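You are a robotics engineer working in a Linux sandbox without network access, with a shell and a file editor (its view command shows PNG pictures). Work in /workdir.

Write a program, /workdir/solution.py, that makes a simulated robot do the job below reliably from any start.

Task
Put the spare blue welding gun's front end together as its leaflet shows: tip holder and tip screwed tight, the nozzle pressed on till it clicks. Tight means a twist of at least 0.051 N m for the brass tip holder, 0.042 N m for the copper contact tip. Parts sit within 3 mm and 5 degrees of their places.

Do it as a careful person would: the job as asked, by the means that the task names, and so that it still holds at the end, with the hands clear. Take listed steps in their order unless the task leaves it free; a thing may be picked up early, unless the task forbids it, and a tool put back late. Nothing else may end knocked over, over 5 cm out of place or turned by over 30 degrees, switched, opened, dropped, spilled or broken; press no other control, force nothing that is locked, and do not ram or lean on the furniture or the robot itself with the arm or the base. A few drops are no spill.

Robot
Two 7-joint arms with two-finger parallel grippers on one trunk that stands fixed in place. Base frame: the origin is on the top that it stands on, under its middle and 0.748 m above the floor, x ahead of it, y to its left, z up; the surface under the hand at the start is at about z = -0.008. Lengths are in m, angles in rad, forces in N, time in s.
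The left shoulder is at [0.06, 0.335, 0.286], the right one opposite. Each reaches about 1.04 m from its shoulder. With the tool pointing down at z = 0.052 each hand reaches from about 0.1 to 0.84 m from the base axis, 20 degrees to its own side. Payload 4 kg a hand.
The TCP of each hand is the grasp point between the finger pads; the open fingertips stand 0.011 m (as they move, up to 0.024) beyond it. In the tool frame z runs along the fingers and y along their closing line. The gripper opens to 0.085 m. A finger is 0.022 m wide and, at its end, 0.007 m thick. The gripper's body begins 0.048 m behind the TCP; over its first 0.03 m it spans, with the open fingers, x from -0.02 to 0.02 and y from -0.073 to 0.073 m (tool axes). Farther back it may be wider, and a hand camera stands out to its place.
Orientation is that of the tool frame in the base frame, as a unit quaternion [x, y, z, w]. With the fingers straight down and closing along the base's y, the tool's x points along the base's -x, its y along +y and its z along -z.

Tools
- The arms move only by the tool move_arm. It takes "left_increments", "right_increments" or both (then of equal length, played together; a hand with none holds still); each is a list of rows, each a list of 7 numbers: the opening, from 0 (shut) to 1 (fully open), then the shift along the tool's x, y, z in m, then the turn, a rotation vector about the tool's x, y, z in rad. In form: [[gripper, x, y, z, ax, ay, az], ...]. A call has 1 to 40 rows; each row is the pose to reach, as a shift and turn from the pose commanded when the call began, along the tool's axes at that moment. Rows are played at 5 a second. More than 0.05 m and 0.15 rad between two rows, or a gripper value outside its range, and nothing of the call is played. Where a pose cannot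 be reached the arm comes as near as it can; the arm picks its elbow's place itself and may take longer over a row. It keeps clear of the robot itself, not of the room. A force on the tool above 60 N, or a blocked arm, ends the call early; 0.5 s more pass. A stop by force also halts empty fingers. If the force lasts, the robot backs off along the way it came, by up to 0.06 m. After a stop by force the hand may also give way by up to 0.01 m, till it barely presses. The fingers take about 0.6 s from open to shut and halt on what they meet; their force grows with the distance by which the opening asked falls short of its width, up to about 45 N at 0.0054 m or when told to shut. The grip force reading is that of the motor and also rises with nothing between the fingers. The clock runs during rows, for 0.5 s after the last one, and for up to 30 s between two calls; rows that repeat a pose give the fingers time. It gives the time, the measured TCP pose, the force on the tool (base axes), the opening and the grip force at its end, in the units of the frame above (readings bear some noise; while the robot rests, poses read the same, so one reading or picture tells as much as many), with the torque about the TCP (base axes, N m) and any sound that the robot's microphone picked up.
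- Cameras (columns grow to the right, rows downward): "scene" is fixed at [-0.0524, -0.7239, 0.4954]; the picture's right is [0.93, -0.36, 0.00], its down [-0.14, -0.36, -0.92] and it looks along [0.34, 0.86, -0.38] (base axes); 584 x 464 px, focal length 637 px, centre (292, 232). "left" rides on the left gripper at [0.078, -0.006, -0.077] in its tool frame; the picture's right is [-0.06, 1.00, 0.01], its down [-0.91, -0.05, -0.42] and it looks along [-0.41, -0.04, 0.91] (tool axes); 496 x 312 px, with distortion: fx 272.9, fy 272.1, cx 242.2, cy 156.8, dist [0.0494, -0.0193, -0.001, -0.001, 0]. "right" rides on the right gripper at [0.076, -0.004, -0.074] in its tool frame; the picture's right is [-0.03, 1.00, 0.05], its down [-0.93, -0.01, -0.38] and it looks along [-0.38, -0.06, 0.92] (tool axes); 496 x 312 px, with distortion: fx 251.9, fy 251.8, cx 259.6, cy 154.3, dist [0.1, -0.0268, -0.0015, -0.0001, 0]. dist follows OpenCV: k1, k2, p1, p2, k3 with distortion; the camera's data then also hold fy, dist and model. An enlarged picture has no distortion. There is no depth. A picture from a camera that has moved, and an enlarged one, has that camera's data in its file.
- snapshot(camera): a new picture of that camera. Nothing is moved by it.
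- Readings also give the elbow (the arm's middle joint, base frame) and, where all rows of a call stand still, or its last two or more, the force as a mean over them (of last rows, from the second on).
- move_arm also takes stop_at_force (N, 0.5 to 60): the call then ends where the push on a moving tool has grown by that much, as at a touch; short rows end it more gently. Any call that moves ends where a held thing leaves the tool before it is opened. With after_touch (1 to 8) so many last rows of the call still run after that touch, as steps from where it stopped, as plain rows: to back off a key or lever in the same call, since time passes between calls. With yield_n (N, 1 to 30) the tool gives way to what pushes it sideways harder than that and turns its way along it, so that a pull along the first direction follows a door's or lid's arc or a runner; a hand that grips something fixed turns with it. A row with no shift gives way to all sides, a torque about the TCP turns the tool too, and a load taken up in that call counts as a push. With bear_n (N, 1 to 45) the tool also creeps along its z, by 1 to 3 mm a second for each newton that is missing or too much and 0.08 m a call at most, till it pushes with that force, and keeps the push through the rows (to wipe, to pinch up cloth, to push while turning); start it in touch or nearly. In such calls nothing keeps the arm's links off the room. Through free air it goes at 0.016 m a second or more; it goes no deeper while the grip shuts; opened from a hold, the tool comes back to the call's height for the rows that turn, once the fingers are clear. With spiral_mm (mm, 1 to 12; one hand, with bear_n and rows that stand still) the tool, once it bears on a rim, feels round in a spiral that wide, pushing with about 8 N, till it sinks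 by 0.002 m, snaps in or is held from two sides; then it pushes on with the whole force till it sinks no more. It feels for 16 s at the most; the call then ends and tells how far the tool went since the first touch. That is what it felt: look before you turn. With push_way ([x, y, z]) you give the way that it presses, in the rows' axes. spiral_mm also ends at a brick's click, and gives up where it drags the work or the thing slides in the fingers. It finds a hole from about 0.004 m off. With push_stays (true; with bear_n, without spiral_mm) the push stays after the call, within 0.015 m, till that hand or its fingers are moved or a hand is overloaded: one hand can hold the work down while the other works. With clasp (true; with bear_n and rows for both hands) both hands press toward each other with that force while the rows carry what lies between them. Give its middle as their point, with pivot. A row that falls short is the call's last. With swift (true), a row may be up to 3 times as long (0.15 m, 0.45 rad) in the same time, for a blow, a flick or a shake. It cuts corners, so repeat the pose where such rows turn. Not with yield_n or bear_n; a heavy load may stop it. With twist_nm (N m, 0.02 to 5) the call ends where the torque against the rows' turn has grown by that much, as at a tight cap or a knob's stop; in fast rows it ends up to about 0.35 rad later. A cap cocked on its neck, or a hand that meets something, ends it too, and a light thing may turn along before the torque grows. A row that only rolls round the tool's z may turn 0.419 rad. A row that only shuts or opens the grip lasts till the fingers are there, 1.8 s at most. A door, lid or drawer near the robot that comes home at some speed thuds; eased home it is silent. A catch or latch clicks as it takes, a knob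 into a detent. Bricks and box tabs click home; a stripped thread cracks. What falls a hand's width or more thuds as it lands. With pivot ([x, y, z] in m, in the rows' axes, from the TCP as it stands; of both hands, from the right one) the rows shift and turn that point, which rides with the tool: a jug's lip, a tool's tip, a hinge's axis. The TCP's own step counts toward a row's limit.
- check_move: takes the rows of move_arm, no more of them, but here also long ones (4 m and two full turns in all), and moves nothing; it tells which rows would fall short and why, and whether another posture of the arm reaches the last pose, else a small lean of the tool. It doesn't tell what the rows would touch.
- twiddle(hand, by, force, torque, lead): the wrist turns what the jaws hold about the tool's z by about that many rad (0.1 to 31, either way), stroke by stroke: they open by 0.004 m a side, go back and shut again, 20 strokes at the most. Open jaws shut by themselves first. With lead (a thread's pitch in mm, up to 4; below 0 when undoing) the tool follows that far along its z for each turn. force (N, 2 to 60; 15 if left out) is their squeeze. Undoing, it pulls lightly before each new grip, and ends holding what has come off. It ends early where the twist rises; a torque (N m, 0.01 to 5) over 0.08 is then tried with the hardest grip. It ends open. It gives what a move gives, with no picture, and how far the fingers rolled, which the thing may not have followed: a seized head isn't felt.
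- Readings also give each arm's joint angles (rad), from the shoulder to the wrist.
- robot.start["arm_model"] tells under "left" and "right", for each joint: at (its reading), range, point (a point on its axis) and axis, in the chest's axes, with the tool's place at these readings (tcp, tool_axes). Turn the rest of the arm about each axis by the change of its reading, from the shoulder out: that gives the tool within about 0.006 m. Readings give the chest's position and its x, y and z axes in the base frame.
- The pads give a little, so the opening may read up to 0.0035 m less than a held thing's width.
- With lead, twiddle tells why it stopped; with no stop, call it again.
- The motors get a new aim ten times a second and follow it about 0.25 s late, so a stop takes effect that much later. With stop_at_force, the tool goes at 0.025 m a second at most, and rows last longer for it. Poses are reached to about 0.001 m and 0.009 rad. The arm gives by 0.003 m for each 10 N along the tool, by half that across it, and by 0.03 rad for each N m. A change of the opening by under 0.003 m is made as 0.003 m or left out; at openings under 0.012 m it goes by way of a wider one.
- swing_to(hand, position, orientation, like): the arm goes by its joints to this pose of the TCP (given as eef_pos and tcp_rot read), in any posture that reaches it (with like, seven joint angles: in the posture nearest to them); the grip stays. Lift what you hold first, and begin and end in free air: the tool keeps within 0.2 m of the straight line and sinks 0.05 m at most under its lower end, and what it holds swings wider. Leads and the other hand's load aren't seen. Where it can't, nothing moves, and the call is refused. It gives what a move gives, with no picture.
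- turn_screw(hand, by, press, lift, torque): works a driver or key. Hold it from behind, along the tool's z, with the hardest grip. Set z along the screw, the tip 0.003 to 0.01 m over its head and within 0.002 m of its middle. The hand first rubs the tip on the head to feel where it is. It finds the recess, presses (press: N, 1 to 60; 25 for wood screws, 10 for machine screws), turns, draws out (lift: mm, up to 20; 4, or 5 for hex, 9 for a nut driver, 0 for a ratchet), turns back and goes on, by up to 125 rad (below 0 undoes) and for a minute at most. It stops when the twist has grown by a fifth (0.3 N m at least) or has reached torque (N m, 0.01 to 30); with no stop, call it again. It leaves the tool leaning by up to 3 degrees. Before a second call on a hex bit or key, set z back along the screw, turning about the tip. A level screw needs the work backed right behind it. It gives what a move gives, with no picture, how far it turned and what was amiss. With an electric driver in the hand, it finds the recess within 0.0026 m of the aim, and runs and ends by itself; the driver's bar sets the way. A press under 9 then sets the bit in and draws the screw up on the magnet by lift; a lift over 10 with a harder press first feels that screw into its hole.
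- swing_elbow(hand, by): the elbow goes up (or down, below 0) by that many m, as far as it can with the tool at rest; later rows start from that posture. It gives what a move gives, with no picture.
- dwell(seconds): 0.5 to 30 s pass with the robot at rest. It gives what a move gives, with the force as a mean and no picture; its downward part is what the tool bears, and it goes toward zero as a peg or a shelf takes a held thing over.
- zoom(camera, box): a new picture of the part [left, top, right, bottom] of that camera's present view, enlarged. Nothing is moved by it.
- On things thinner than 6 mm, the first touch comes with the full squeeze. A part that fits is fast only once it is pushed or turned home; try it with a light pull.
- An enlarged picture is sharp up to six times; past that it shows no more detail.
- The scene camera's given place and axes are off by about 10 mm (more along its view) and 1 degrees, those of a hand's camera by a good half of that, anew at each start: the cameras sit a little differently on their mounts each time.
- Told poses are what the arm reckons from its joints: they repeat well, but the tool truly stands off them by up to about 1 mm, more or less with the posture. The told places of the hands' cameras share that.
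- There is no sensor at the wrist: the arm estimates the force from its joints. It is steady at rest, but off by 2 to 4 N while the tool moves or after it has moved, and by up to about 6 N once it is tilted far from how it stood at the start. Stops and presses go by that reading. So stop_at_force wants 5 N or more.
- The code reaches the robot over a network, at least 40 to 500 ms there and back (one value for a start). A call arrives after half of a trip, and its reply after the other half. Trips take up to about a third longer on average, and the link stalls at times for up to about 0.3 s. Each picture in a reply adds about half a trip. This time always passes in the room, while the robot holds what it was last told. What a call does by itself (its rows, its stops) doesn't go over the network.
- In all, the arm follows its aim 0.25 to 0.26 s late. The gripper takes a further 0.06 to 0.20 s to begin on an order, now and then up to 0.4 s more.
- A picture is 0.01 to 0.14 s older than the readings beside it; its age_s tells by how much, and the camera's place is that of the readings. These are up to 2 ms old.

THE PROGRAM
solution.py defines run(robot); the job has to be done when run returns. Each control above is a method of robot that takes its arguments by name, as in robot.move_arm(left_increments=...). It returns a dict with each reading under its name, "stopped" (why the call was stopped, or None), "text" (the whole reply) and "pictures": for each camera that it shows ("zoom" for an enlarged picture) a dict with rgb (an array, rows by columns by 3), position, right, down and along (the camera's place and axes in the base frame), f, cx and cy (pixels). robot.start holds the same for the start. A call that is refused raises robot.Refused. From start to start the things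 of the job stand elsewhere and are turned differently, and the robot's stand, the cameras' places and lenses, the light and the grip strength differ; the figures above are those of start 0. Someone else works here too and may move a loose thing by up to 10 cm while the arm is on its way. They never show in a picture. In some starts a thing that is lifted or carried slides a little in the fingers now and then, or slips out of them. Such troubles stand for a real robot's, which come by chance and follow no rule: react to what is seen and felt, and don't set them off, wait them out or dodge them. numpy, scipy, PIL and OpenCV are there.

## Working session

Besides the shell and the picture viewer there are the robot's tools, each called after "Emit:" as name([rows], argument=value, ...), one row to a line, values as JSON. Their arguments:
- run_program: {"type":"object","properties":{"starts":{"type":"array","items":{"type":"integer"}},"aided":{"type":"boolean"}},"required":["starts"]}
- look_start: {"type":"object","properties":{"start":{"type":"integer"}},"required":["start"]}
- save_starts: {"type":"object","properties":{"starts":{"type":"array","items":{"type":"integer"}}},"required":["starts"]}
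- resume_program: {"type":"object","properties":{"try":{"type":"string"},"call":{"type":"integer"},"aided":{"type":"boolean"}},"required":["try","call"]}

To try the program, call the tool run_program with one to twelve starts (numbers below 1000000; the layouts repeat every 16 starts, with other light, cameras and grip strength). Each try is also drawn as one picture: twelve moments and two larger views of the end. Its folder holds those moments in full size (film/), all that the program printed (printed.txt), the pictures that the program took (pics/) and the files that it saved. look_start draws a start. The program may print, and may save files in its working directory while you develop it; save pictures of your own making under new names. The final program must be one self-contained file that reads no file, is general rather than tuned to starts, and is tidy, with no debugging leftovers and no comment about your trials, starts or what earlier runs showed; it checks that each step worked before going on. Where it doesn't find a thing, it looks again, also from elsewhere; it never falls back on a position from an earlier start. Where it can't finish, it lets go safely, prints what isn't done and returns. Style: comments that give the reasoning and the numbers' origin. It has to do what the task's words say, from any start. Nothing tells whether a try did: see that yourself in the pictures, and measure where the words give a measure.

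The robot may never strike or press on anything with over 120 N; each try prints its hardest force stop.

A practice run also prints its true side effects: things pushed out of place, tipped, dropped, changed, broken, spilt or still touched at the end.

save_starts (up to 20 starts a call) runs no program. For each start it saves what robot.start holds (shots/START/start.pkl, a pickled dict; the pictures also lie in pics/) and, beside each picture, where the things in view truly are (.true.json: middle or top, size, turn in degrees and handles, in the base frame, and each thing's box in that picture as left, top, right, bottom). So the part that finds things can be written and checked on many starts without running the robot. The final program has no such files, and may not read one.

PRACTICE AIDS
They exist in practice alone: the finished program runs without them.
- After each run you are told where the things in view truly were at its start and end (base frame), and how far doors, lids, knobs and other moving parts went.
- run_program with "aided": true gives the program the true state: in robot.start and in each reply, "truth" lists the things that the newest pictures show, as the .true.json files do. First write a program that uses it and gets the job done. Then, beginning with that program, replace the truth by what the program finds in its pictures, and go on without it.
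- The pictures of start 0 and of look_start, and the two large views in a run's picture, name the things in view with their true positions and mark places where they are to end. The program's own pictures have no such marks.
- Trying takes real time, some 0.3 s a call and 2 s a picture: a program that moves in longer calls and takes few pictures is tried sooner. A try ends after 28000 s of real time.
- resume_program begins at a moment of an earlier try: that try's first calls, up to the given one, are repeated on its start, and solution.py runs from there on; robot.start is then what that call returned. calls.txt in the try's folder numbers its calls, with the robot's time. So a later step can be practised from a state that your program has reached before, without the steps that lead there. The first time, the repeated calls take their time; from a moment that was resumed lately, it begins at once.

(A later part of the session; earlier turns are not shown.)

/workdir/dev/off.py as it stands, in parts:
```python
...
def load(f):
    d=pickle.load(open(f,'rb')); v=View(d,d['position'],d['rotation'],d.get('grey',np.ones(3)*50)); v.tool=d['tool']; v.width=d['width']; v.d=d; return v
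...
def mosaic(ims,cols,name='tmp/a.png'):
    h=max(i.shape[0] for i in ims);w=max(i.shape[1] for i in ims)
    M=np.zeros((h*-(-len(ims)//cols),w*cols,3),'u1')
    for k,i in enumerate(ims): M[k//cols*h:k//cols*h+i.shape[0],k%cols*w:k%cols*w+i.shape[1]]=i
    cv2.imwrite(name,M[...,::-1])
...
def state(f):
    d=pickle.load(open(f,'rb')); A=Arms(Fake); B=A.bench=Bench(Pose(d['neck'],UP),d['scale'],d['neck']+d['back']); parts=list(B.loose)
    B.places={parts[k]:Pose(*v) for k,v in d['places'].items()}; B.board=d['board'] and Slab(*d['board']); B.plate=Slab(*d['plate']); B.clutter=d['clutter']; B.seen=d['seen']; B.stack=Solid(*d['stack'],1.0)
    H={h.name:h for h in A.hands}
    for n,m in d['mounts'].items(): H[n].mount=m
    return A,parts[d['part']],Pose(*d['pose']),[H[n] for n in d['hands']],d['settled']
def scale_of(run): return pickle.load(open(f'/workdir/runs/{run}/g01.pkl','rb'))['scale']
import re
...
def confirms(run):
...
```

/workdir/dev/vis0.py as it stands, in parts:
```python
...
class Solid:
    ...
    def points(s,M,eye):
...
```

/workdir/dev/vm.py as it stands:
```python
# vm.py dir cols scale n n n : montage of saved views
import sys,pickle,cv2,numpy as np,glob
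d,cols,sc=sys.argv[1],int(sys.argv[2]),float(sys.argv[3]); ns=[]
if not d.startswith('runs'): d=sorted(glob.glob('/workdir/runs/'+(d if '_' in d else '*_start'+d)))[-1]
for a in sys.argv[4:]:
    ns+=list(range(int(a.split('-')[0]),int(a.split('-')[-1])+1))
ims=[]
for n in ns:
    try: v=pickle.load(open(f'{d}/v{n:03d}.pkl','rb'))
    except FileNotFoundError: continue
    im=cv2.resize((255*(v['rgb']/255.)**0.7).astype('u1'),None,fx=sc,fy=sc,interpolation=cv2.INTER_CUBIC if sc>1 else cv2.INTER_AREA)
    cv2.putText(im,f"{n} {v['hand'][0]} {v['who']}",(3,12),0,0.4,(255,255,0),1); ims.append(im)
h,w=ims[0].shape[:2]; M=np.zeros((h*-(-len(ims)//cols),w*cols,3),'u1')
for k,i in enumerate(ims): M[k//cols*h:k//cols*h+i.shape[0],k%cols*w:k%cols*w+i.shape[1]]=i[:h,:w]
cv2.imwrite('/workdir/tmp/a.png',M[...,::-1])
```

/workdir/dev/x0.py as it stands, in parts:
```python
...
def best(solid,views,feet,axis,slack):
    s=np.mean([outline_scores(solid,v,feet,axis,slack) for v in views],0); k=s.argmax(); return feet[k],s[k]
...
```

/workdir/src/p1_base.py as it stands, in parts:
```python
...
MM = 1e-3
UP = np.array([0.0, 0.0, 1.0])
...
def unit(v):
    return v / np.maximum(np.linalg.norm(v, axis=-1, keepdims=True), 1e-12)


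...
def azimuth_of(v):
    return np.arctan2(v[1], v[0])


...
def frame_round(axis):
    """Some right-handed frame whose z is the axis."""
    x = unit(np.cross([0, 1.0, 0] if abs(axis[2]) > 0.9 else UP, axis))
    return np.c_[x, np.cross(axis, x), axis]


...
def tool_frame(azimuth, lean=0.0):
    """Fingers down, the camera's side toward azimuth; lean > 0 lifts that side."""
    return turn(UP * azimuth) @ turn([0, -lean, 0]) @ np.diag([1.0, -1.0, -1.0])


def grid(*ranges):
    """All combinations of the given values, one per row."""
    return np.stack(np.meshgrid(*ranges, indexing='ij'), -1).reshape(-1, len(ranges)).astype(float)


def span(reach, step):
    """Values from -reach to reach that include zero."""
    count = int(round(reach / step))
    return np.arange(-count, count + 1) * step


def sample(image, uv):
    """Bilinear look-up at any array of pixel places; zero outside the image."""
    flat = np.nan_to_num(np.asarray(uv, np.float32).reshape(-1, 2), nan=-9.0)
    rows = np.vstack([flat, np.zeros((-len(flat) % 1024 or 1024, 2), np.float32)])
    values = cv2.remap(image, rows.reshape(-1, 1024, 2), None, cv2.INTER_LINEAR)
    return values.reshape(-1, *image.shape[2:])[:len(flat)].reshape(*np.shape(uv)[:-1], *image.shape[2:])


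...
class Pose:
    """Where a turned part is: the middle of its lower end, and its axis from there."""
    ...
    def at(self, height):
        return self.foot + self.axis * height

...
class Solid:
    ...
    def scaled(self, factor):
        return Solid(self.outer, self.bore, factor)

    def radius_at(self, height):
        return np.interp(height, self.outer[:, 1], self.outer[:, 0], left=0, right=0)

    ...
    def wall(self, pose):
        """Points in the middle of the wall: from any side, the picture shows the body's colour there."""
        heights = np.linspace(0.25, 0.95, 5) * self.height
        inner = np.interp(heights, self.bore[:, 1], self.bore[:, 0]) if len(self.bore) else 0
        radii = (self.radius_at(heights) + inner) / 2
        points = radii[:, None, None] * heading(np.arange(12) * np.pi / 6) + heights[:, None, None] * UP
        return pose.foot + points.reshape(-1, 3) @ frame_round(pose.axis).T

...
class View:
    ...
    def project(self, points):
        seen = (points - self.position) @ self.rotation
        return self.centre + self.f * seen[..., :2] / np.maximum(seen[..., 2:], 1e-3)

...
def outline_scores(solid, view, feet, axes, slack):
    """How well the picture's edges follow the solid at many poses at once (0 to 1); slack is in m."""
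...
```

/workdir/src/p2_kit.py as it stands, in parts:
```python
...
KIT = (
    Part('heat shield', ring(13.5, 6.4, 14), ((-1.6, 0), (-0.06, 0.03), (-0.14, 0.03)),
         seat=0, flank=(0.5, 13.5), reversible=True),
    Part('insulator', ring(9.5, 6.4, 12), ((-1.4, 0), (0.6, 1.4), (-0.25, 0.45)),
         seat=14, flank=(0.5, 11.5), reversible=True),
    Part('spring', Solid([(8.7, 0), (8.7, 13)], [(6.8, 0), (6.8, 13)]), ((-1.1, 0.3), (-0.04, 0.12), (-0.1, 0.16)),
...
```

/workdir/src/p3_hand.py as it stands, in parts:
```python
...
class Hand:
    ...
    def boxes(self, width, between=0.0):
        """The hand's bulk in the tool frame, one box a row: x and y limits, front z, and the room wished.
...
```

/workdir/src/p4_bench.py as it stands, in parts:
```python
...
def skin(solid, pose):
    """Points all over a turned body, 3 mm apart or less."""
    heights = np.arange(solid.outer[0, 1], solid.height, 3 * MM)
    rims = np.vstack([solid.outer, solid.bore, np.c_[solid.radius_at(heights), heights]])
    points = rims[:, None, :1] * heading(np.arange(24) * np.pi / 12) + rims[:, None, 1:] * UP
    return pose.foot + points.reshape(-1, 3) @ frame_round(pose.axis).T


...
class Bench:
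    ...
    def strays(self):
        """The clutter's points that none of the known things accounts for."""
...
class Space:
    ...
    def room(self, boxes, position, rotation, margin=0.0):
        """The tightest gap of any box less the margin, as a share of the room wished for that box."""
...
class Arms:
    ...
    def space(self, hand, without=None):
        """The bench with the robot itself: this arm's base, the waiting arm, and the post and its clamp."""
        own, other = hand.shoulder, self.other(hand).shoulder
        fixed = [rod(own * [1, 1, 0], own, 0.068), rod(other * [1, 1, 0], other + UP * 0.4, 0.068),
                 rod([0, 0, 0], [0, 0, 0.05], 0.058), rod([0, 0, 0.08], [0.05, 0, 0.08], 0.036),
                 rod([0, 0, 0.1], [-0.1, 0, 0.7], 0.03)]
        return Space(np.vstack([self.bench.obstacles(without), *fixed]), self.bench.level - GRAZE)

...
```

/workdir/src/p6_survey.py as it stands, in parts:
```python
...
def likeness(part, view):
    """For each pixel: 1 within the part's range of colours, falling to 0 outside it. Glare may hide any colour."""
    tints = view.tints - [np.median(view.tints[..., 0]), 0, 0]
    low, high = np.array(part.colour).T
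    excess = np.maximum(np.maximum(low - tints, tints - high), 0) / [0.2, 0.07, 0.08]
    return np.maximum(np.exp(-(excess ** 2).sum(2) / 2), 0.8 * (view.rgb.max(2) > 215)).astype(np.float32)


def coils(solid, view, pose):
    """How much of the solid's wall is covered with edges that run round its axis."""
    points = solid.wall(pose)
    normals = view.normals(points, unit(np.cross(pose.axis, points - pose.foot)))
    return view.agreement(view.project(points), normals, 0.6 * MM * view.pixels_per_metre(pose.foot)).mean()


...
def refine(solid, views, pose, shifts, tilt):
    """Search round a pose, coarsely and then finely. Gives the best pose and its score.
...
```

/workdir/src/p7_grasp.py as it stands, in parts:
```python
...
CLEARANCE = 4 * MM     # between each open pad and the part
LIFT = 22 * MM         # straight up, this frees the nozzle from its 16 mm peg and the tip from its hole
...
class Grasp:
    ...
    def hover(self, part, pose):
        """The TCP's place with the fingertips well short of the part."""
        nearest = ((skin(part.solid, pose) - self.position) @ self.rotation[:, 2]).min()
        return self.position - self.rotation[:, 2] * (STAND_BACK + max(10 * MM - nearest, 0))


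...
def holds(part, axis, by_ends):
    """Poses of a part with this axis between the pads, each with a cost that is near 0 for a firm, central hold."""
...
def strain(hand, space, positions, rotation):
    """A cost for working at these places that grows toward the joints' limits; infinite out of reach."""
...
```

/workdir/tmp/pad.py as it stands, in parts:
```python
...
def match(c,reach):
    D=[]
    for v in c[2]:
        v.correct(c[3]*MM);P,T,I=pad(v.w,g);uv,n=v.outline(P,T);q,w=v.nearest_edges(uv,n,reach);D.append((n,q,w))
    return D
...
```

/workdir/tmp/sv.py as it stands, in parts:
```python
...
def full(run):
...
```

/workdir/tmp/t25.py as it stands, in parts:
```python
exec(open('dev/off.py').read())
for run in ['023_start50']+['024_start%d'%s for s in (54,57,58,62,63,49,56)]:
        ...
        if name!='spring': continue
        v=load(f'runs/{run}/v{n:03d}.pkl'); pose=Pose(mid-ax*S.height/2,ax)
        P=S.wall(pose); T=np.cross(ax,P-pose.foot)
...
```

```bash
cd /workdir && python3 dev/vm.py runs/025_start52 2 1.5 81-84 && cp tmp/a.png tmp/b.png && python3 dev/vm.py runs/025_start59 2 1.5 386-389 && grep -n "tip holder" runs/025_start52/log.txt | cut -c1-220 | head -20
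```

```text
79:  # confirm tip holder 0.3577 0.6687 0.9006 [ 0.2953 -0.0257  0.0191] [ 0.985  -0.1132 -0.13  ] gap [1.3 1.3 0.1] tilt 97
269:  # grasp tip holder right cost 1.6971 room 1.0418 az 3.0272 lean 0.1396 mid [ 3.7237  0.     20.016 ] True
280:  # measure tip holder 0.6143 [-2.  -1.   0.9] [ 0.9819 -0.1378 -0.13  ] gap [-0.7  0.3  1. ] tilt 97
282:  # grasp tip holder right cost 1.521 room 1.1167 az 3.013 lean 0.1396 mid [ 5.7231  0.     20.0497] True
288:  # first tip holder 0.4855 0.2235 [-0.7726  0.2     3.1977] -0.0 toolgap [ 0.7  0.7 -3.2] tilt 97
302:  # hold tip holder 0.4943 0.4943 [-0.3814 -0.      0.3384] 0.0 down [0.9996 0.0003 0.0283] toolgap [ 1.3 -0.7 -3.1] tilt 0
306:  # lowered tip holder short 2.6776 gap [ 1.5 -3.8 -1.2] tilt 2
319:  # hold tip holder 0.3507 0.4144 [-0.4266 -0.      1.5582] 0.05 down [0.9996 0.0014 0.0274] toolgap [ 0.7  0.4 -4.4] tilt 3
321:  # TROUBLE tip holder it slipped out of the fingers
333:  # on neck tip holder 0.153 -0.2212 excess -5.3139 [0.0998 0.0499 0.9938] gap [-12.2 -18.7 149.3] tilt 97
344:  # confirm tip holder 0.3688 0.532 0.9563 [0.2445 0.0791 0.0102] [-0.4958 -0.8587 -0.13  ] gap [-1.5  0.1  0.2] tilt 97
348:  # TROUBLE tip holder there is no room for the fingers round it
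359:  # confirm tip holder 0.1938 0.1959 0.8624 [0.1884 0.2856 0.0036] [-0.4126  0.9016 -0.13  ] gap [-57.6 206.6  -6.4] tilt 97
361:  # confirm tip holder 0.1459 0.1937 0.8394 [0.1856 0.278  0.0103] [-0.6845  0.7174 -0.13  ] gap [-60.4 199.    0.3] tilt 97
374:  # confirm tip holder 0.1635 0.2951 0.9071 [ 0.2206 -0.2125  0.0004] [-0.0096  0.9915 -0.13  ] gap [ -25.4 -291.5   -9.6] tilt 97
376:  # confirm tip holder 0.149 0.2673 0.9846 [ 0.3362 -0.1681  0.0096] [0.098  0.1979 0.9753] gap [  90.2 -247.1   -0.4] tilt 97
391:  # confirm tip holder 0.1694 0.1834 0.9054 [0.2402 0.2041 0.0199] [0. 0. 1.] gap [ -5.8 125.1   9.9] tilt 97
418:  # confirm tip holder 0.1377 0.0861 0.9777 [ 0.3873 -0.0249 -0.0015] [-0.8954  0.4258 -0.13  ] gap [ 141.3 -103.9  -11.5] tilt 97
447:  # confirm tip holder 0.1536 0.257 0.7744 [0.3472 0.0525 0.003 ] [ 0.482  -0.8759  0.0204] gap [101.2 -26.5  -7. ] tilt 97
461:  # confirm tip holder 0.1817 0.2685 0.8018 [ 0.336  -0.427   0.0073] [0. 0. 1.] gap [  90.  -506.    -2.7] tilt 97
```

View /workdir/tmp/b.png

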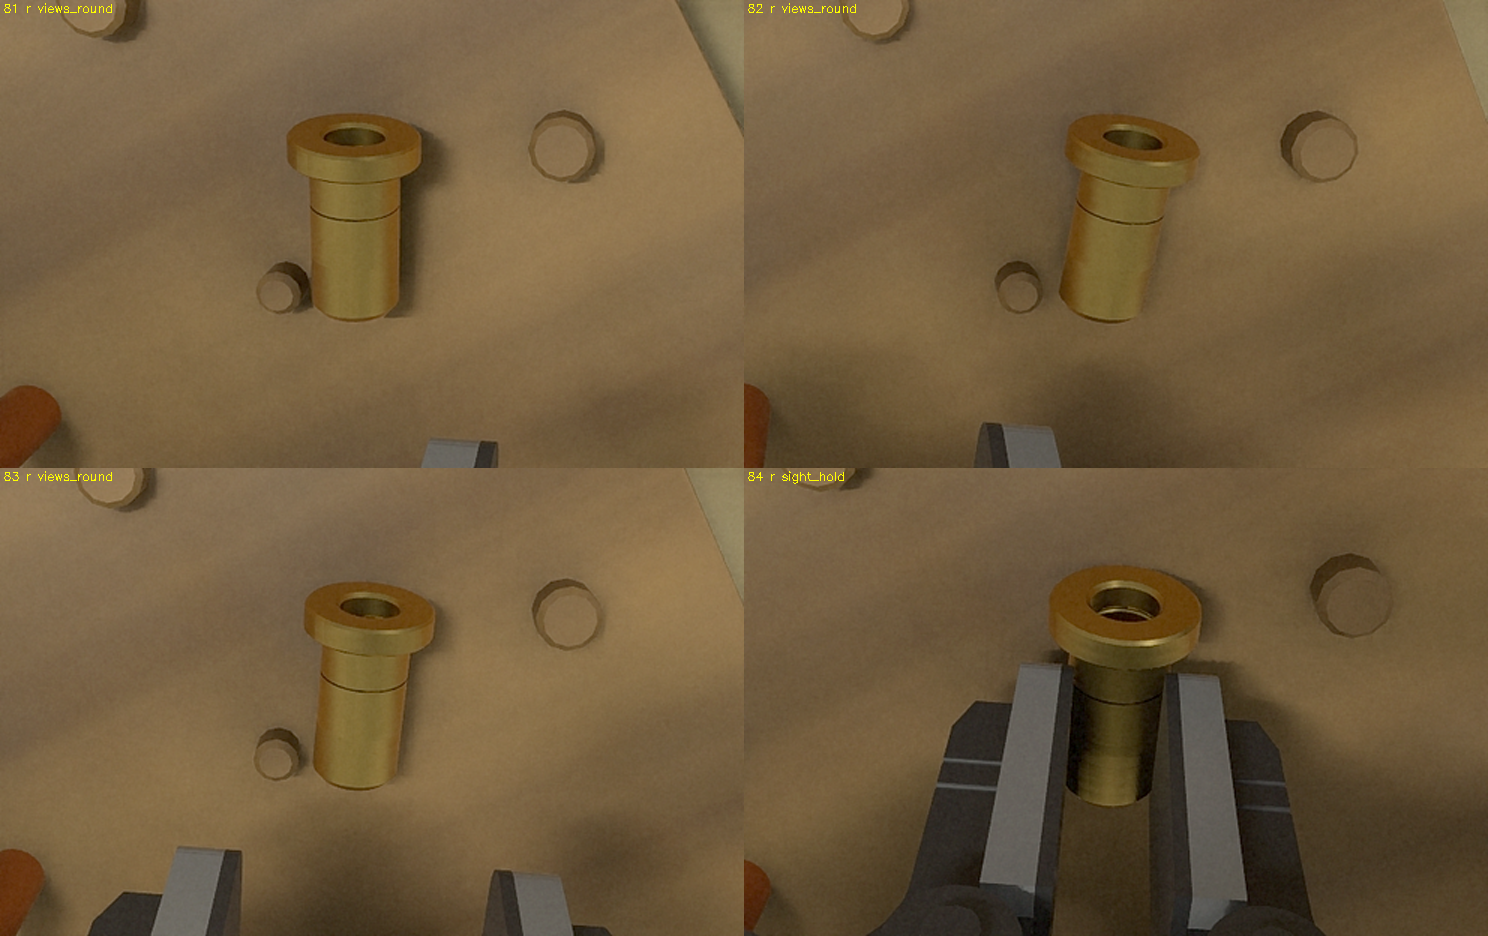

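View /workdir/tmp/a.png

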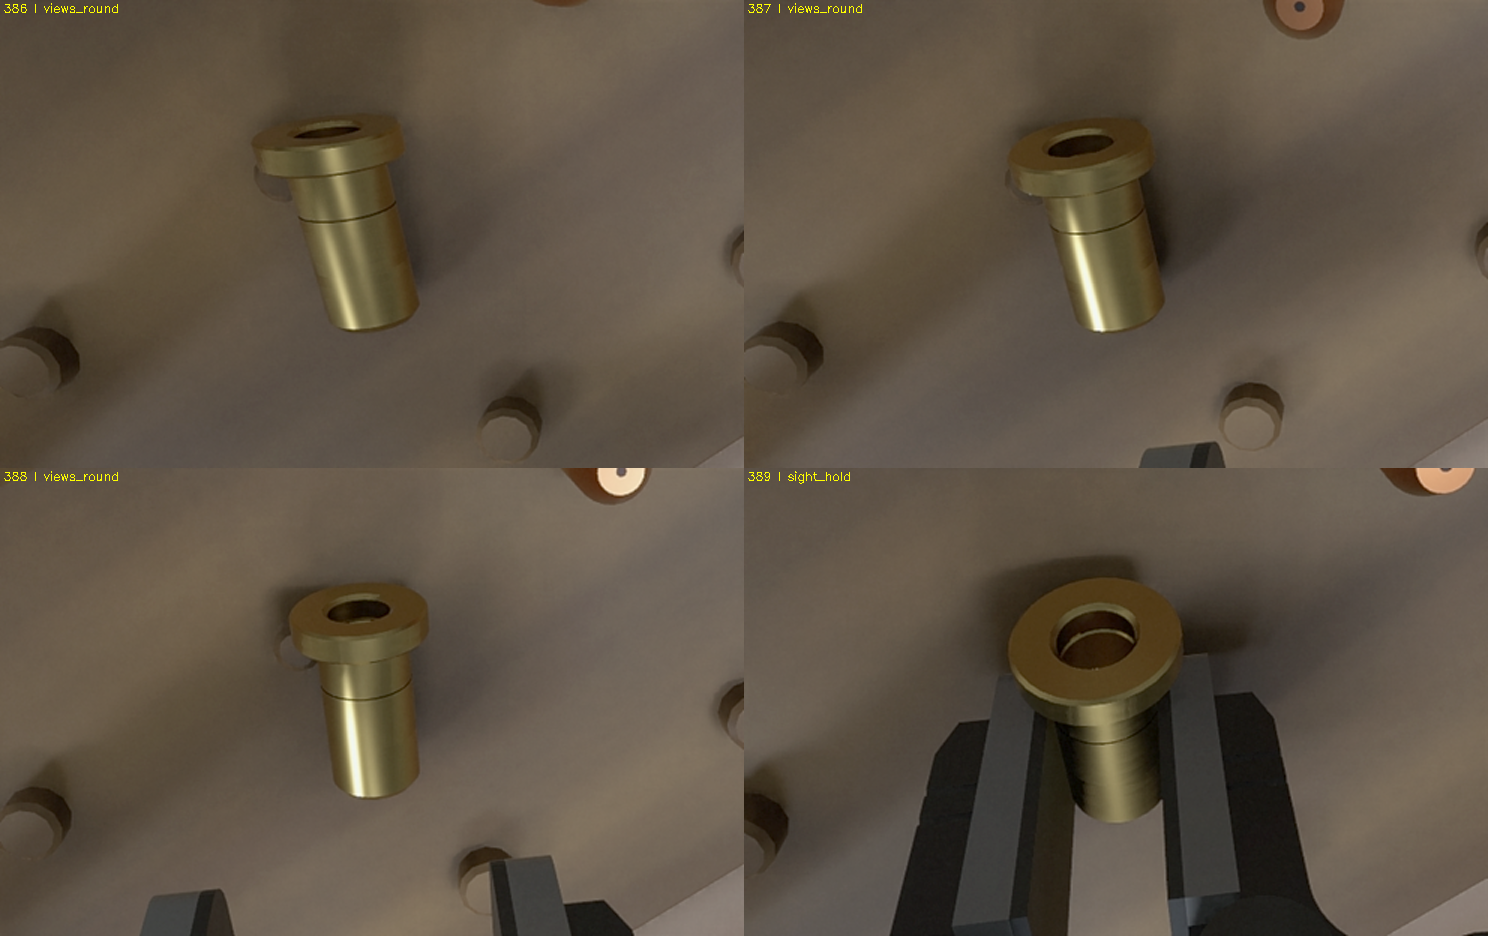

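```bash
cd /workdir; cat tmp/t23.py; grep -n "TROUBLE\|plan \|confirm insul" runs/025_start53/log.txt | cut -c1-200 | head -12; grep -n "TROUBLE\|plan " runs/025_start59/log.txt | cut -c1-200 | head -32; grep -n "TROUBLE\|plan " runs/025_start52/log.txt | cut -c1-200 | head -14
```

```text
exec(open('tmp/sv.py').read())
def topmap(A,hand):
    B=A.bench; im=np.full((560,640,3),255,'u1'); S=600
    px=lambda p:(int(320-(p[1]-B.neck.foot[1])*S),int(520-p[0]*S))
    sp=A.space(hand); o=np.argsort(sp.points[:,2])
    for p,r in zip(sp.points[o],sp.radii[o]):
        c=cv2.applyColorMap(np.uint8([[np.clip(p[2]/.3,0,1)*255]]),cv2.COLORMAP_JET)[0,0,::-1].tolist()
        cv2.circle(im,px(p),max(int(r*S),1),c,1 if r>.03 else -1)
    cv2.circle(im,px(B.neck.foot),int(.33*S),(0,0,0),1)
    return im
if __name__=='__main__':
  ims=[]
  for f in sys.argv[1:]:
    A,part,pose,H,_=state(f); ims.append(topmap(A,H[0]))
  mosaic(ims,2)
76:  # confirm insulator 0.3188 0.6337 0.7968 [ 0.1541  0.2387 -0.0001] [0. 0. 1.] gap [0.1 0.7 1.9] tilt 0
114:  # plan 1 True 9.1988
131:  # plan 2 True 8.8674
167:  # plan 3 True 5.9597
177:  # plan 4 False 6.1826
178:  # TROUBLE insulator there is no room for the fingers round it
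247:  # confirm insulator 0.2183 0.2331 1.0 [0.241  0.5608 0.0042] [-0.9665  0.2565  0.    ] gap [ 87.  322.8   6.2] tilt 0
249:  # confirm insulator 0.1889 0.2051 1.0 [0.2593 0.464  0.0067] [0.583  0.8124 0.    ] gap [105.3 226.    8.7] tilt 0
251:  # confirm insulator 0.1871 0.1761 1.0 [0.2368 0.5527 0.0036] [-0.6116  0.7912  0.    ] gap [ 82.8 314.7   5.6] tilt 0
278:  # confirm insulator 0.1794 0.1741 1.0 [0.2517 0.467  0.0051] [0.1738 0.9848 0.    ] gap [ 97.7 229.    7.1] tilt 0
280:  # confirm insulator 0.1609 0.153 1.0 [0.2603 0.4349 0.0024] [-0.5593  0.8289  0.    ] gap [106.3 196.9   4.4] tilt 0
282:  # confirm insulator 0.1329 0.2377 1.0 [ 0.2606  0.4607 -0.0009] [ 0.7507  0.593  -0.2911] gap [106.6 222.7   1.1] tilt 0
112:  # plan 1 True 4.3554
125:  # plan 2 True 3.4539
158:  # plan 3 True 4.136
171:  # plan 4 True 3.2597
204:  # plan 5 True 13.6422
216:  # plan 6 False 14.6288
217:  # TROUBLE spring there is no room for the fingers round it
389:  # TROUBLE spring it is nowhere to be seen
413:  # plan 7 True 16.5098
424:  # plan 8 False 15.4508
425:  # TROUBLE spring there is no room for the fingers round it
505:  # plan 9 False 15.7003
506:  # TROUBLE spring there is no room for the fingers round it
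669:  # plan 10 False 6.4898
670:  # TROUBLE spring there is no room for the fingers round it
787:  # plan 11 True 7.0045
802:  # TROUBLE spring it is no longer where it was seen
901:  # plan 12 True 10.8435
914:  # plan 13 True 15.6351
928:  # plan 14 True 14.6988
942:  # plan 15 True 14.8993
974:  # plan 16 False 3.145
975:  # TROUBLE tip holder there is no room for the fingers round it
992:  # plan 17 True 1.7596
1009:  # plan 18 True 1.7892
1082:  # plan 19 True 3.2976
1095:  # plan 20 True 3.1931
1128:  # plan 21 True 3.01
1144:  # plan 22 True 3.1063
1192:  # plan 23 True 3.4335
1205:  # plan 24 True 3.4089
111:  # plan 1 True 4.4867
129:  # plan 2 True 3.4774
162:  # plan 3 True 3.4203
175:  # plan 4 True 2.8369
224:  # plan 5 True 3.8191
237:  # plan 6 True 3.0888
270:  # plan 7 True 1.2022
283:  # plan 8 True 1.2446
321:  # TROUBLE tip holder it slipped out of the fingers
347:  # plan 9 False 1.9998
348:  # TROUBLE tip holder there is no room for the fingers round it
482:  # TROUBLE tip holder it is nowhere to be seen
495:  # plan 10 False 2.9509
496:  # TROUBLE tip holder there is no room for the fingers round it
```

```bash
cd /workdir && cat > tmp/t30.py <<'E'
exec(open('dev/off.py').read())
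def closemap(A,part,pose,hand,S=2200):
    B=A.bench; im=np.full((520,520,3),255,'u1'); c0=pose.at(part.solid.height/2)
    px=lambda p:(int(260-(p[1]-c0[1])*S),int(260-(p[0]-c0[0])*S))
    sp=A.space(hand,without=part); o=np.argsort(sp.points[:,2])
    for p,r in zip(sp.points[o],sp.radii[o]):
        c=cv2.applyColorMap(np.uint8([[np.clip((p[2]-B.level)/.15,0,1)**.5*255]]),cv2.COLORMAP_JET)[0,0,::-1].tolist()
        cv2.circle(im,px(p),max(int(r*S),1),c,1 if r>.005 else -1)
    for p in B.strays(): cv2.circle(im,px(p),4,(0,0,0),1)
    for p in skin(part.solid,pose): cv2.circle(im,px(p),1,(255,0,255),-1)
    return im
if __name__=='__main__':
  ims=[]
  for f in sys.argv[1:]:
    A,part,pose,H,_=state(f); ims.append(closemap(A,part,pose,H[0])); cv2.putText(ims[-1],f[5:]+part.name,(3,12),0,.45,(0,0,0),1)
  mosaic(ims,3)
E
python3 tmp/t30.py runs/025_start53/g04.pkl runs/025_start59/g06.pkl runs/025_start59/g10.pkl runs/025_start59/g12.pkl runs/025_start59/g16.pkl runs/025_start52/g09.pkl
```

```text
(no output)
```

View /workdir/tmp/a.png

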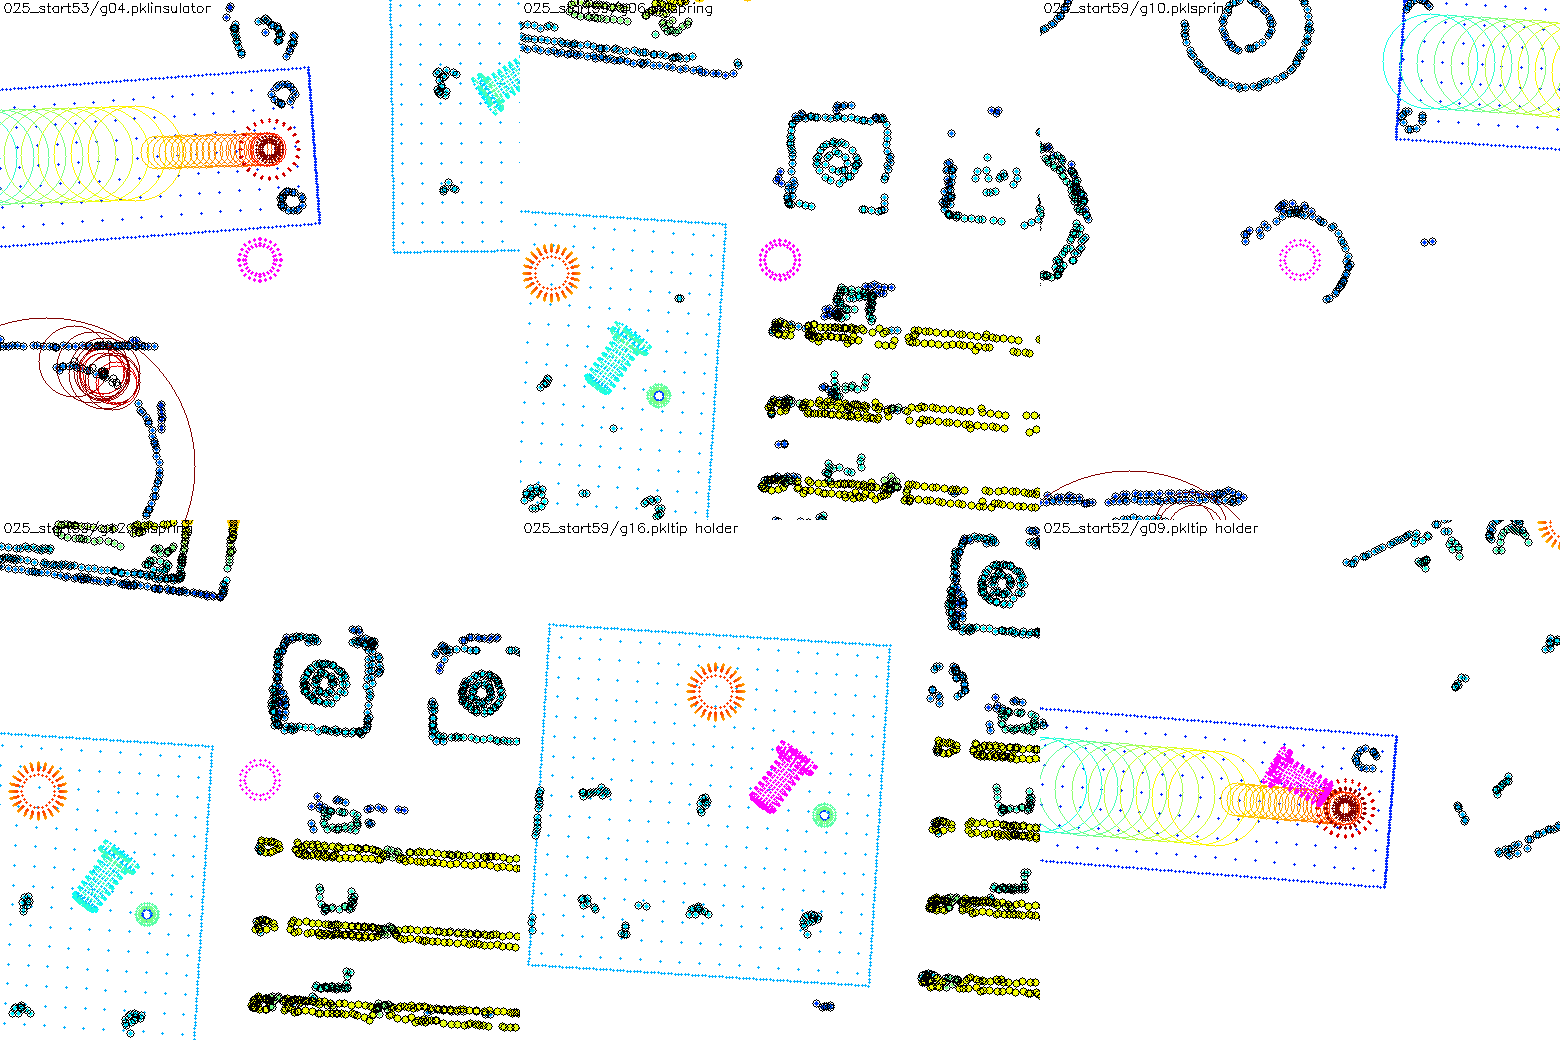

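```bash
cd /workdir && cat > tmp/t31.py <<'E'
exec(open('dev/off.py').read())
def rooms(sp,boxes,p,R): return np.array([sp.room(boxes[k:k+1],p,R) for k in range(len(boxes))])
def why(f,leans=(0,8,-8,18,-18,28,-28,38,-38,50,-50,60)):
    A,part,pose,H,_=state(f); solid=part.solid; out=[]
    for hand in H:
      sp=A.space(hand,without=part)
      for az,lean in product(azimuth_of(pose.axis)+np.arange(24)*np.pi/12,np.radians(leans)):
        R=tool_frame(az,lean); axis=pose.axis@R
        if abs(axis[1])>.3: continue
        g=holds(part,axis,False)
        if not g: continue
        op=2*solid.radius*np.hypot(axis[0],axis[2])+solid.height*abs(axis[1])+2*CLEARANCE; w=2*solid.radius_at(np.mean(part.flank))
        bx=hand.boxes(op,w); best=(-9,)
        for c,h in g[::3]:
            p=pose.foot-R@h.foot; r=min(sp.room(bx,p,R),sp.room(bx,p+UP*LIFT,R))
            if r>best[0]: best=(r,p,c)
        G=Grasp(hand,best[1],R,pose.axis,w,op,True)
        st=strain(hand,sp,[best[1],G.hover(part,pose)],R)
        out.append((best[0],hand.name,round(np.degrees(az))%360,round(np.degrees(lean)),round(st,2),round(best[2],2),rooms(sp,bx,best[1],R).round(1).clip(-1,2)))
    out.sort(key=lambda o:-o[0]); print(f)
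    for o in out[:5]+[o for o in out if o[4]<9][:4]: print(round(o[0],2),*o[1:])
for f in sys.argv[1:]: why(f)
E
python3 tmp/t31.py runs/025_start53/g04.pkl runs/025_start59/g06.pkl runs/025_start59/g16.pkl runs/025_start52/g09.pkl
```

```text
Traceback (most recent call last):
  File "/workdir/tmp/t31.py", line 22, in <module>
    for f in sys.argv[1:]: why(f)
                           ~~~^^^
  File "/workdir/tmp/t31.py", line 17, in why
    G=Grasp(hand,best[1],R,pose.axis,w,op,True)
                 ~~~~^^^
IndexError: tuple index out of range
```

```bash
cd /workdir && sed -i 's/best=(-9,)/best=(-999,)/' tmp/t31.py && python3 tmp/t31.py runs/025_start53/g04.pkl runs/025_start59/g06.pkl runs/025_start59/g16.pkl runs/025_start52/g09.pkl
```

```text
runs/025_start53/g04.pkl
0.1 right 99 50 inf 1.19 [1.7 0.1 2.  0.7 1.  1.8 2.  2.  2.  1.3 1.1 2. ]
0.1 left 99 50 inf 1.19 [1.7 0.1 2.  0.7 1.  1.8 2.  2.  2.  1.3 0.9 2. ]
0.07 right 99 60 inf 1.13 [1.8 0.1 2.  0.1 0.6 1.4 1.2 1.3 0.9 0.3 1.6 1.4]
0.07 left 99 60 inf 1.13 [1.8 0.1 2.  0.1 0.6 1.4 1.2 1.3 0.9 0.3 1.5 1.4]
0.05 right 84 50 0.31 1.19 [1.7 0.  2.  0.1 1.5 2.  1.7 2.  2.  1.4 1.5 0.8]
0.05 right 84 50 0.31 1.19 [1.7 0.  2.  0.1 1.5 2.  1.7 2.  2.  1.4 1.5 0.8]
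-0.01 right 84 38 0.03 1.14 [ 1.7  0.1  2.  -0.   2.   2.   2.   1.9  1.6  2.   1.2  2. ]
-0.03 right 99 38 0.45 1.14 [1.7 0.1 2.  0.9 1.7 2.  1.1 1.  0.8 2.  1.1 0.9]
-0.05 right 129 60 0.48 1.13 [ 1.8  0.   2.   0.8  0.   0.6  0.  -0.  -0.  -0.   0.3 -0. ]
runs/025_start59/g06.pkl
0.23 right 212 18 inf 0.6 [0.3 0.3 1.1 0.2 0.6 1.4 0.8 0.8 2.  2.  2.  2. ]
0.23 left 212 18 0.11 0.6 [0.3 0.3 1.1 0.2 0.6 1.4 0.8 0.8 2.  2.  2.  2. ]
0.23 right 32 -18 0.03 0.8 [1.6 1.6 0.2 1.1 1.  1.4 1.  0.8 2.  2.  0.7 0.9]
0.12 right 152 18 0.15 1.07 [1.6 0.7 0.9 0.1 0.7 0.7 0.4 1.3 2.  2.  2.  2. ]
0.12 right 332 -18 0.06 1.07 [0.7 1.6 0.1 0.9 0.7 0.7 0.4 1.3 2.  2.  1.7 1.2]
0.23 left 212 18 0.11 0.6 [0.3 0.3 1.1 0.2 0.6 1.4 0.8 0.8 2.  2.  2.  2. ]
0.23 right 32 -18 0.03 0.8 [1.6 1.6 0.2 1.1 1.  1.4 1.  0.8 2.  2.  0.7 0.9]
0.12 right 152 18 0.15 1.07 [1.6 0.7 0.9 0.1 0.7 0.7 0.4 1.3 2.  2.  2.  2. ]
0.12 right 332 -18 0.06 1.07 [0.7 1.6 0.1 0.9 0.7 0.7 0.4 1.3 2.  2.  1.7 1.2]
runs/025_start59/g16.pkl
-0.04 right 308 0 0.1 0.54 [ 0.1  0.1  1.6  0.4 -0.  -0.  -0.  -0.   2.   1.2  0.8  2. ]
-0.04 right 308 8 0.13 0.53 [ 0.2  0.3  1.7  0.4 -0.  -0.  -0.  -0.   2.   1.8  1.   2. ]
-0.04 right 308 -8 0.1 0.54 [ 0.5  0.   1.7  0.  -0.  -0.  -0.  -0.   2.   1.2  0.9  2. ]
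-0.04 right 128 0 0.1 0.67 [ 0.8  0.8  0.9  1.7 -0.  -0.  -0.  -0.   2.   1.2  2.   2. ]
-0.04 right 128 8 0.13 0.73 [ 0.7  1.   0.5  1.7 -0.  -0.  -0.  -0.   2.   1.2  2.   2. ]
-0.04 right 308 0 0.1 0.54 [ 0.1  0.1  1.6  0.4 -0.  -0.  -0.  -0.   2.   1.2  0.8  2. ]
-0.04 right 308 8 0.13 0.53 [ 0.2  0.3  1.7  0.4 -0.  -0.  -0.  -0.   2.   1.8  1.   2. ]
-0.04 right 308 -8 0.1 0.54 [ 0.5  0.   1.7  0.  -0.  -0.  -0.  -0.   2.   1.2  0.9  2. ]
-0.04 right 128 0 0.1 0.67 [ 0.8  0.8  0.9  1.7 -0.  -0.  -0.  -0.   2.   1.2  2.   2. ]
runs/025_start52/g09.pkl
-0.02 right 60 50 inf 1.1 [ 0.8  0.4  1.5  0.3  1.8  2.   1.5  1.6  2.   1.2 -0.   1.1]
-0.02 right 75 50 inf 1.08 [ 1.2  0.7  1.5  1.1  1.2  1.9  1.   1.7  2.   1.5 -0.   1.1]
-0.02 left 60 50 0.43 1.1 [ 0.8  0.4  1.5  0.3  1.8  2.   1.5  1.6  2.   1.1 -0.   1. ]
-0.02 left 75 50 0.46 1.08 [ 1.2  0.7  1.5  1.1  1.2  1.9  1.   1.7  2.   1.4 -0.   1. ]
-0.14 right 255 -38 inf 0.54 [ 0.3 -0.1  0.2  0.9  1.5  1.8  1.   1.   0.7 -0.   0.8  1.7]
-0.02 left 60 50 0.43 1.1 [ 0.8  0.4  1.5  0.3  1.8  2.   1.5  1.6  2.   1.1 -0.   1. ]
-0.02 left 75 50 0.46 1.08 [ 1.2  0.7  1.5  1.1  1.2  1.9  1.   1.7  2.   1.4 -0.   1. ]
-0.14 left 255 -38 0.05 0.54 [ 0.3 -0.1  0.2  0.9  1.5  1.8  1.   1.   0.7 -0.   0.5  1.7]
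-0.24 left 75 38 0.39 1.13 [ 0.1  0.3  1.3  0.2  1.6  1.8  1.   1.   0.8  2.  -0.2  2. ]
```

```bash
cd /workdir && grep -h "# first" runs/02[3-5]*/log.txt | sed 's/  # first //' | python3 -c "
import sys,re,numpy as np
L=[]
for l in sys.stdin:
    name=re.match(r'[a-z ]+',l).group(0).strip(); a=[np.array(x.split(),float) for x in re.findall(r'\[([^\]]*)\]',l)]
    s,u=map(float,l[len(name):].split('[')[0].split()); sw=float(l.split(']')[1].split()[0])
    L.append((name,s,u,a[0][0],a[0][2],sw,a[1][0],a[1][2],l.split()[-1]))
for n in sorted({l[0] for l in L}):
    print(n)
    for l in L:
        if l[0]==n: print('   %.2f %.2f | %5.1f %5.1f sw %5.2f | gap %5.1f %5.1f'%l[1:8],l[8])
"; cat tmp/prof.py | head -40
```

```text
contact tip
   0.33 0.35 |  -1.7   2.5 sw  0.04 | gap   0.0  -0.8 0
   0.27 0.23 |  -2.4   3.2 sw  0.03 | gap   1.1  -2.0 0
   0.31 0.32 |  -1.2   1.6 sw  0.05 | gap   0.4  -1.2 0
diffuser
   0.23 0.07 |  -2.1   0.2 sw  0.00 | gap   3.0  -2.4 89
   0.28 0.19 |  -2.0  -1.8 sw  0.00 | gap   4.5  -0.5 83
   0.53 0.33 |  -1.9   1.0 sw  0.00 | gap   2.7  -2.9 90
   0.34 0.34 |   1.1  -1.0 sw -0.01 | gap  -0.0  -1.4 0
heat shield
   0.60 0.61 |  -0.1   0.5 sw  0.00 | gap   0.7   0.1 0
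   0.60 0.60 |   0.4  -0.3 sw  0.01 | gap   0.3  -0.3 0
   0.48 0.46 |  -0.8   1.3 sw  0.00 | gap   0.8  -2.1 0
   0.48 0.38 |   0.1   0.8 sw  0.00 | gap  -0.4  -0.4 0
   0.49 0.50 |  -0.2   0.5 sw  0.00 | gap   0.2  -0.5 0
   0.31 0.33 |   0.6  -0.8 sw  0.00 | gap   0.6  -0.8 0
insulator
   0.61 0.61 |   0.3   0.2 sw  0.00 | gap  -0.9  -0.2 0
   0.68 0.68 |  -0.6   0.8 sw  0.00 | gap   0.6  -0.3 0
   0.70 0.68 |  -0.8   1.3 sw  0.00 | gap   1.0  -1.9 0
   0.50 0.50 |   0.2   0.2 sw  0.01 | gap   1.2  -0.0 0
   0.49 0.52 |   0.8  -0.6 sw  0.04 | gap   0.5  -0.8 180
nozzle
   0.55 0.55 |   0.0  -0.0 sw  0.00 | gap  -0.3  -1.0 0
   0.42 0.42 |  -0.6   0.8 sw  0.00 | gap   0.6  -2.1 0
   0.29 0.29 |   0.5  -0.9 sw -0.01 | gap   0.8  -1.1 0
spring
   0.47 0.47 |  -1.5   1.4 sw -0.10 | gap  -0.2  -0.5 0
   0.47 0.44 |  -1.2   1.6 sw -0.08 | gap   0.0  -0.0 0
   0.39 0.37 |  -2.1   3.4 sw -0.15 | gap   1.2  -0.7 0
   0.44 0.42 |  -1.4   1.4 sw -0.00 | gap   0.6   0.4 0
tip holder
   0.46 0.45 |  -1.1   1.1 sw -0.01 | gap   1.0  -1.2 0
   0.38 0.38 |  -1.1   1.7 sw -0.01 | gap   1.2  -2.5 0
   0.49 0.22 |  -0.8   3.2 sw -0.00 | gap   0.7  -3.2 97
   0.51 0.12 |   0.5  -2.9 sw  0.18 | gap  -0.8   1.9 107
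exec(open('dev/off.py').read())
V=[load(f'runs/011_start2/v00{n}.pkl') for n in(6,7,8)]
feet=np.array([0.27945,0.02778,0.1084])+grid(span(1.5,.5),span(1.5,.5),span(10,.5))*MM
s=np.mean([outline_scores(NECK,v,feet,UP,.4*MM) for v in V],0); print(s.max())
p,k,sup=fit_solid(NECK,V,Pose(feet[s.argmax()],UP),size=.05); print(p,k,sup)
for v in V: print(fit_solid(NECK.scaled(k),[v],p))
def profile_fit(make,x0,views,pose,free=0.4):
    # per-view lateral offsets + profile params
    x0=np.array(x0,float); n=len(x0)
    from scipy.optimize import least_squares
    poses=[pose]*len(views)
    for it,reach in enumerate([.6,.4,.3,.25,.2,.2]):
        S=make(x0)
        poses=[fit_solid(S,[v],q,shift=(1e-3,1e-3,1e-6),reaches=[reach*MM]*2)[0] for v,q in zip(views,poses)]
        obs=[]
        for v,q in zip(views,poses):
            P,T=S.placed_outline(q,v.position); uv=v.project(P); N=v.normals(P,T); px=max(reach*MM*v.pixels_per_metre(q.foot),1.5)
            o,w=v.nearest_edges(uv,N,px); L=P-q.foot; r=np.hypot(L[:,0],L[:,1]); C=np.vstack([S.outer,S.bore])
            d=np.hypot(r[:,None]-C[:,0],L[:,2:]-C[:,1]); j=d.argmin(1); rim=d.min(1)<1e-7
            obs.append((v,q,uv+o[:,None]*N,N,w/(1+(3*o/px)**2),L,r,j,rim))
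        def res(x):
            S=make(x[:n]); C=np.vstack([S.outer,S.bore]); out=[(x[:n]-x0)/free*.3,x[n:]/0.3]
            for i,(v,q,uv,N,w,L,r,j,rim) in enumerate(obs):
                rr=np.where(rim,C[j,0],S.radius_at(L[:,2])); zz=np.where(rim,C[j,1],L[:,2])
                P=q.foot+np.c_[L[:,:2]*(rr/r)[:,None]+x[n+2*i:n+2*i+2]*MM,zz]; out.append(((v.project(P)-uv)*N).sum(1)*np.sqrt(w))
            return np.concatenate(out)
        x0=least_squares(res,np.r_[x0,np.zeros(2*len(views))],diff_step=None).x[:n]
    print(x0.round(2),[q.foot.round(4) for q in poses]); return make(x0),poses
ims=[]
S,ps=profile_fit(lambda x:Solid([(x[0],-x[1]),(x[0],0),(x[2],0),(x[2],x[3]),(x[4],x[5]),(x[6],x[5]),(x[6],x[7]),(x[8],x[9])]),np.array([12.45,4,5.92,38.5,4.45,40,3.9,47.6,3,48.5])*k,V,p)
ims+=[overlay(v,S.placed_outline(q,v.position)[0])[:,300:700] for v,q in zip(V[:1],ps)]
V=[load(f'runs/012_start2/v00{n}.pkl') for n in(1,4,7)]
mk=lambda x:Solid([(x[0],0),(x[0],x[1]),(x[2],x[3]),(x[4],x[3]),(x[4],x[5]),(x[4],x[6]),(x[7],x[8])],[(x[9],10),(x[9],x[10]),(x[11],x[8])])
x0=[9.5,3.6,9.1,4,6.3,9,27,5.3,28,3.2,27.2,3.8]
p,_,sup=fit_solid(mk(x0),V,Pose(np.array([.316,-.1225,.014]),UP)); print(p,sup)
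S,ps=profile_fit(mk,x0,V,p)
ims+=[overlay(v,S.placed_outline(q,v.position)[0])[:,300:700] for v,q in zip(V,ps)]
V=[load(f'runs/012_start2/v00{n}.pkl') for n in(2,4,5)]
mk=lambda x:Solid([(x[0],0),(x[0],x[1]),(x[2],x[3])],[(x[4],x[3]-2),(x[4],x[3])]); x0=[5,18.8,2.8,24,.7]
p,_,sup=fit_solid(mk(x0),V,Pose(np.array([.319,-.154,.014]),UP)); print(p,sup)
```

```bash
cd /workdir && ls runs | grep "^02[1-5]" | tr '\n' ' '; cat > tmp/t32.py <<'E'
exec(open('dev/off.py').read())
import os
def feats(part,close,pose):
    s=part.solid; o=outline_scores(s,close,pose.foot[None],pose.axis,0.3*MM)[0]
    c=sample(likeness(part,close),close.project(s.wall(pose)))
    return o,c.mean(),coils(s,close,pose)
rows=[]
for run in sorted(os.listdir('runs')):
    if run[:3] not in('023','024','025') or not os.path.exists(f'runs/{run}/g01.pkl'): continue
    k=scale_of(run); parts={p.name:p.scaled(k) for p in KIT}; seen=set()
    for name,n,nums,mid,axis,gap in confirms(run):
        if not 0<=gap<6 or (name,tuple(mid.round(2))) in seen: continue
        seen.add((name,tuple(mid.round(2))))
        v=load(f'runs/{run}/v{n:03d}.pkl'); P=parts[name]
        rows.append((name,name,run,n,axis[2],*feats(P,v,Pose(mid-axis*P.solid.height/2,axis))))
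        for other in {'spring':['diffuser','heat shield'],'diffuser':['spring'],'heat shield':['spring','diffuser'],'insulator':['contact tip'],'contact tip':['insulator','tip holder'],'tip holder':['contact tip','spring']}.get(name,[]):
            Q=parts[other]; along=frame_round(unit(mid-v.position)); sh=grid(span(2,1),span(2,1),span(6,3))*MM@along.T
            q,_=refine(Q.solid,[v],Pose(mid-axis*Q.solid.height/2,axis),sh,.45)
            rows.append((other,name,run,n,q.axis[2],*feats(Q,v,q)))
pickle.dump(rows,open('tmp/conf.pkl','wb'))
for key in sorted({r[:2] for r in rows}):
    a=np.array([r[5:] for r in rows if r[:2]==key]); print('model %-12s on %-12s'%key,len(a),'outline',np.percentile(a[:,0],[0,50,100]).round(2),'colour',np.percentile(a[:,1],[0,50,100]).round(2),'coils',np.percentile(a[:,2],[0,50,100]).round(2))
E
time python3 tmp/t32.py
```

```text
021_start50 022_start48 022_start50 023_start50 024_start49 024_start54 024_start56 024_start57 024_start58 024_start60 024_start62 024_start63 025_start48 025_start49 025_start51 025_start52 025_start53 025_start59 model contact tip  on contact tip  20 outline [0.47 0.59 0.67] colour [0.37 0.86 0.99] coils [-0.    0.08  0.18]
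model contact tip  on insulator    17 outline [0.33 0.47 0.55] colour [0.   0.03 0.16] coils [-0.04  0.04  0.16]
model contact tip  on tip holder   18 outline [0.22 0.42 0.61] colour [0.01 0.19 0.42] coils [-0.41  0.    0.26]
model diffuser     on diffuser     17 outline [0.61 0.69 0.79] colour [0.37 0.57 1.  ] coils [-0.45  0.36  0.63]
model diffuser     on heat shield  15 outline [0.2  0.26 0.3 ] colour [0.   0.   0.12] coils [-0.04  0.22  0.29]
model diffuser     on spring       12 outline [0.4  0.47 0.59] colour [0.05 0.26 0.7 ] coils [0.42 0.53 0.94]
model heat shield  on heat shield  15 outline [0.53 0.66 0.83] colour [0.61 0.95 1.  ] coils [-0.07  0.18  0.24]
model heat shield  on spring       12 outline [0.24 0.28 0.31] colour [0.01 0.24 0.34] coils [0.34 0.44 0.63]
model insulator    on contact tip  20 outline [0.12 0.15 0.21] colour [0.   0.07 0.15] coils [0.02 0.14 0.49]
model insulator    on insulator    17 outline [0.43 0.75 0.83] colour [0.65 0.84 1.  ] coils [0.29 0.53 0.68]
model nozzle       on nozzle       17 outline [0.37 0.5  0.63] colour [0.78 0.9  1.  ] coils [0.16 0.22 0.46]
model spring       on diffuser     17 outline [0.2  0.47 0.73] colour [0.22 0.74 0.91] coils [-0.57  0.44  0.84]
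model spring       on heat shield  15 outline [0.22 0.28 0.44] colour [0.63 0.74 0.82] coils [-0.18  0.26  0.37]
model spring       on spring       12 outline [0.38 0.49 0.74] colour [0.82 0.95 1.  ] coils [0.37 0.64 0.88]
model spring       on tip holder   18 outline [0.03 0.3  0.38] colour [0.04 0.27 0.47] coils [-0.31  0.1   0.33]
model tip holder   on contact tip  20 outline [0.13 0.18 0.29] colour [0.04 0.12 0.32] coils [0.08 0.21 0.43]
model tip holder   on tip holder   18 outline [0.41 0.48 0.67] colour [0.42 0.75 0.98] coils [-0.64  0.3   0.49]
real	0m25.490s
user	0m24.230s
sys	0m1.808s
```

```bash
cd /workdir && cat > tmp/t33.py <<'E'
exec(open('dev/off.py').read())
rows=pickle.load(open('tmp/conf.pkl','rb')); ims=[]
for name in('diffuser','spring','contact tip','tip holder'):
    R=[r for r in rows if r[0]==r[1]==name]; R=list({r[2]:r for r in R}.values())[:14]
    for r in R:
        v=load(f'runs/{r[2]}/v{r[3]:03d}.pkl'); c=v.project(v.d['target']).astype(int)
        im=cv2.getRectSubPix(v.rgb,(150,150),tuple(map(float,c))); im=cv2.resize(im,(200,200)); cv2.putText(im,f'{r[2][-2:]} {r[6]:.2f}',(2,10),0,.4,(255,255,0)); ims.append(im)
    ims+=[ims[0]*0]*(-len(ims)%7)
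mosaic(ims,7)
E
python3 tmp/t33.py
```

```text
(no output)
```

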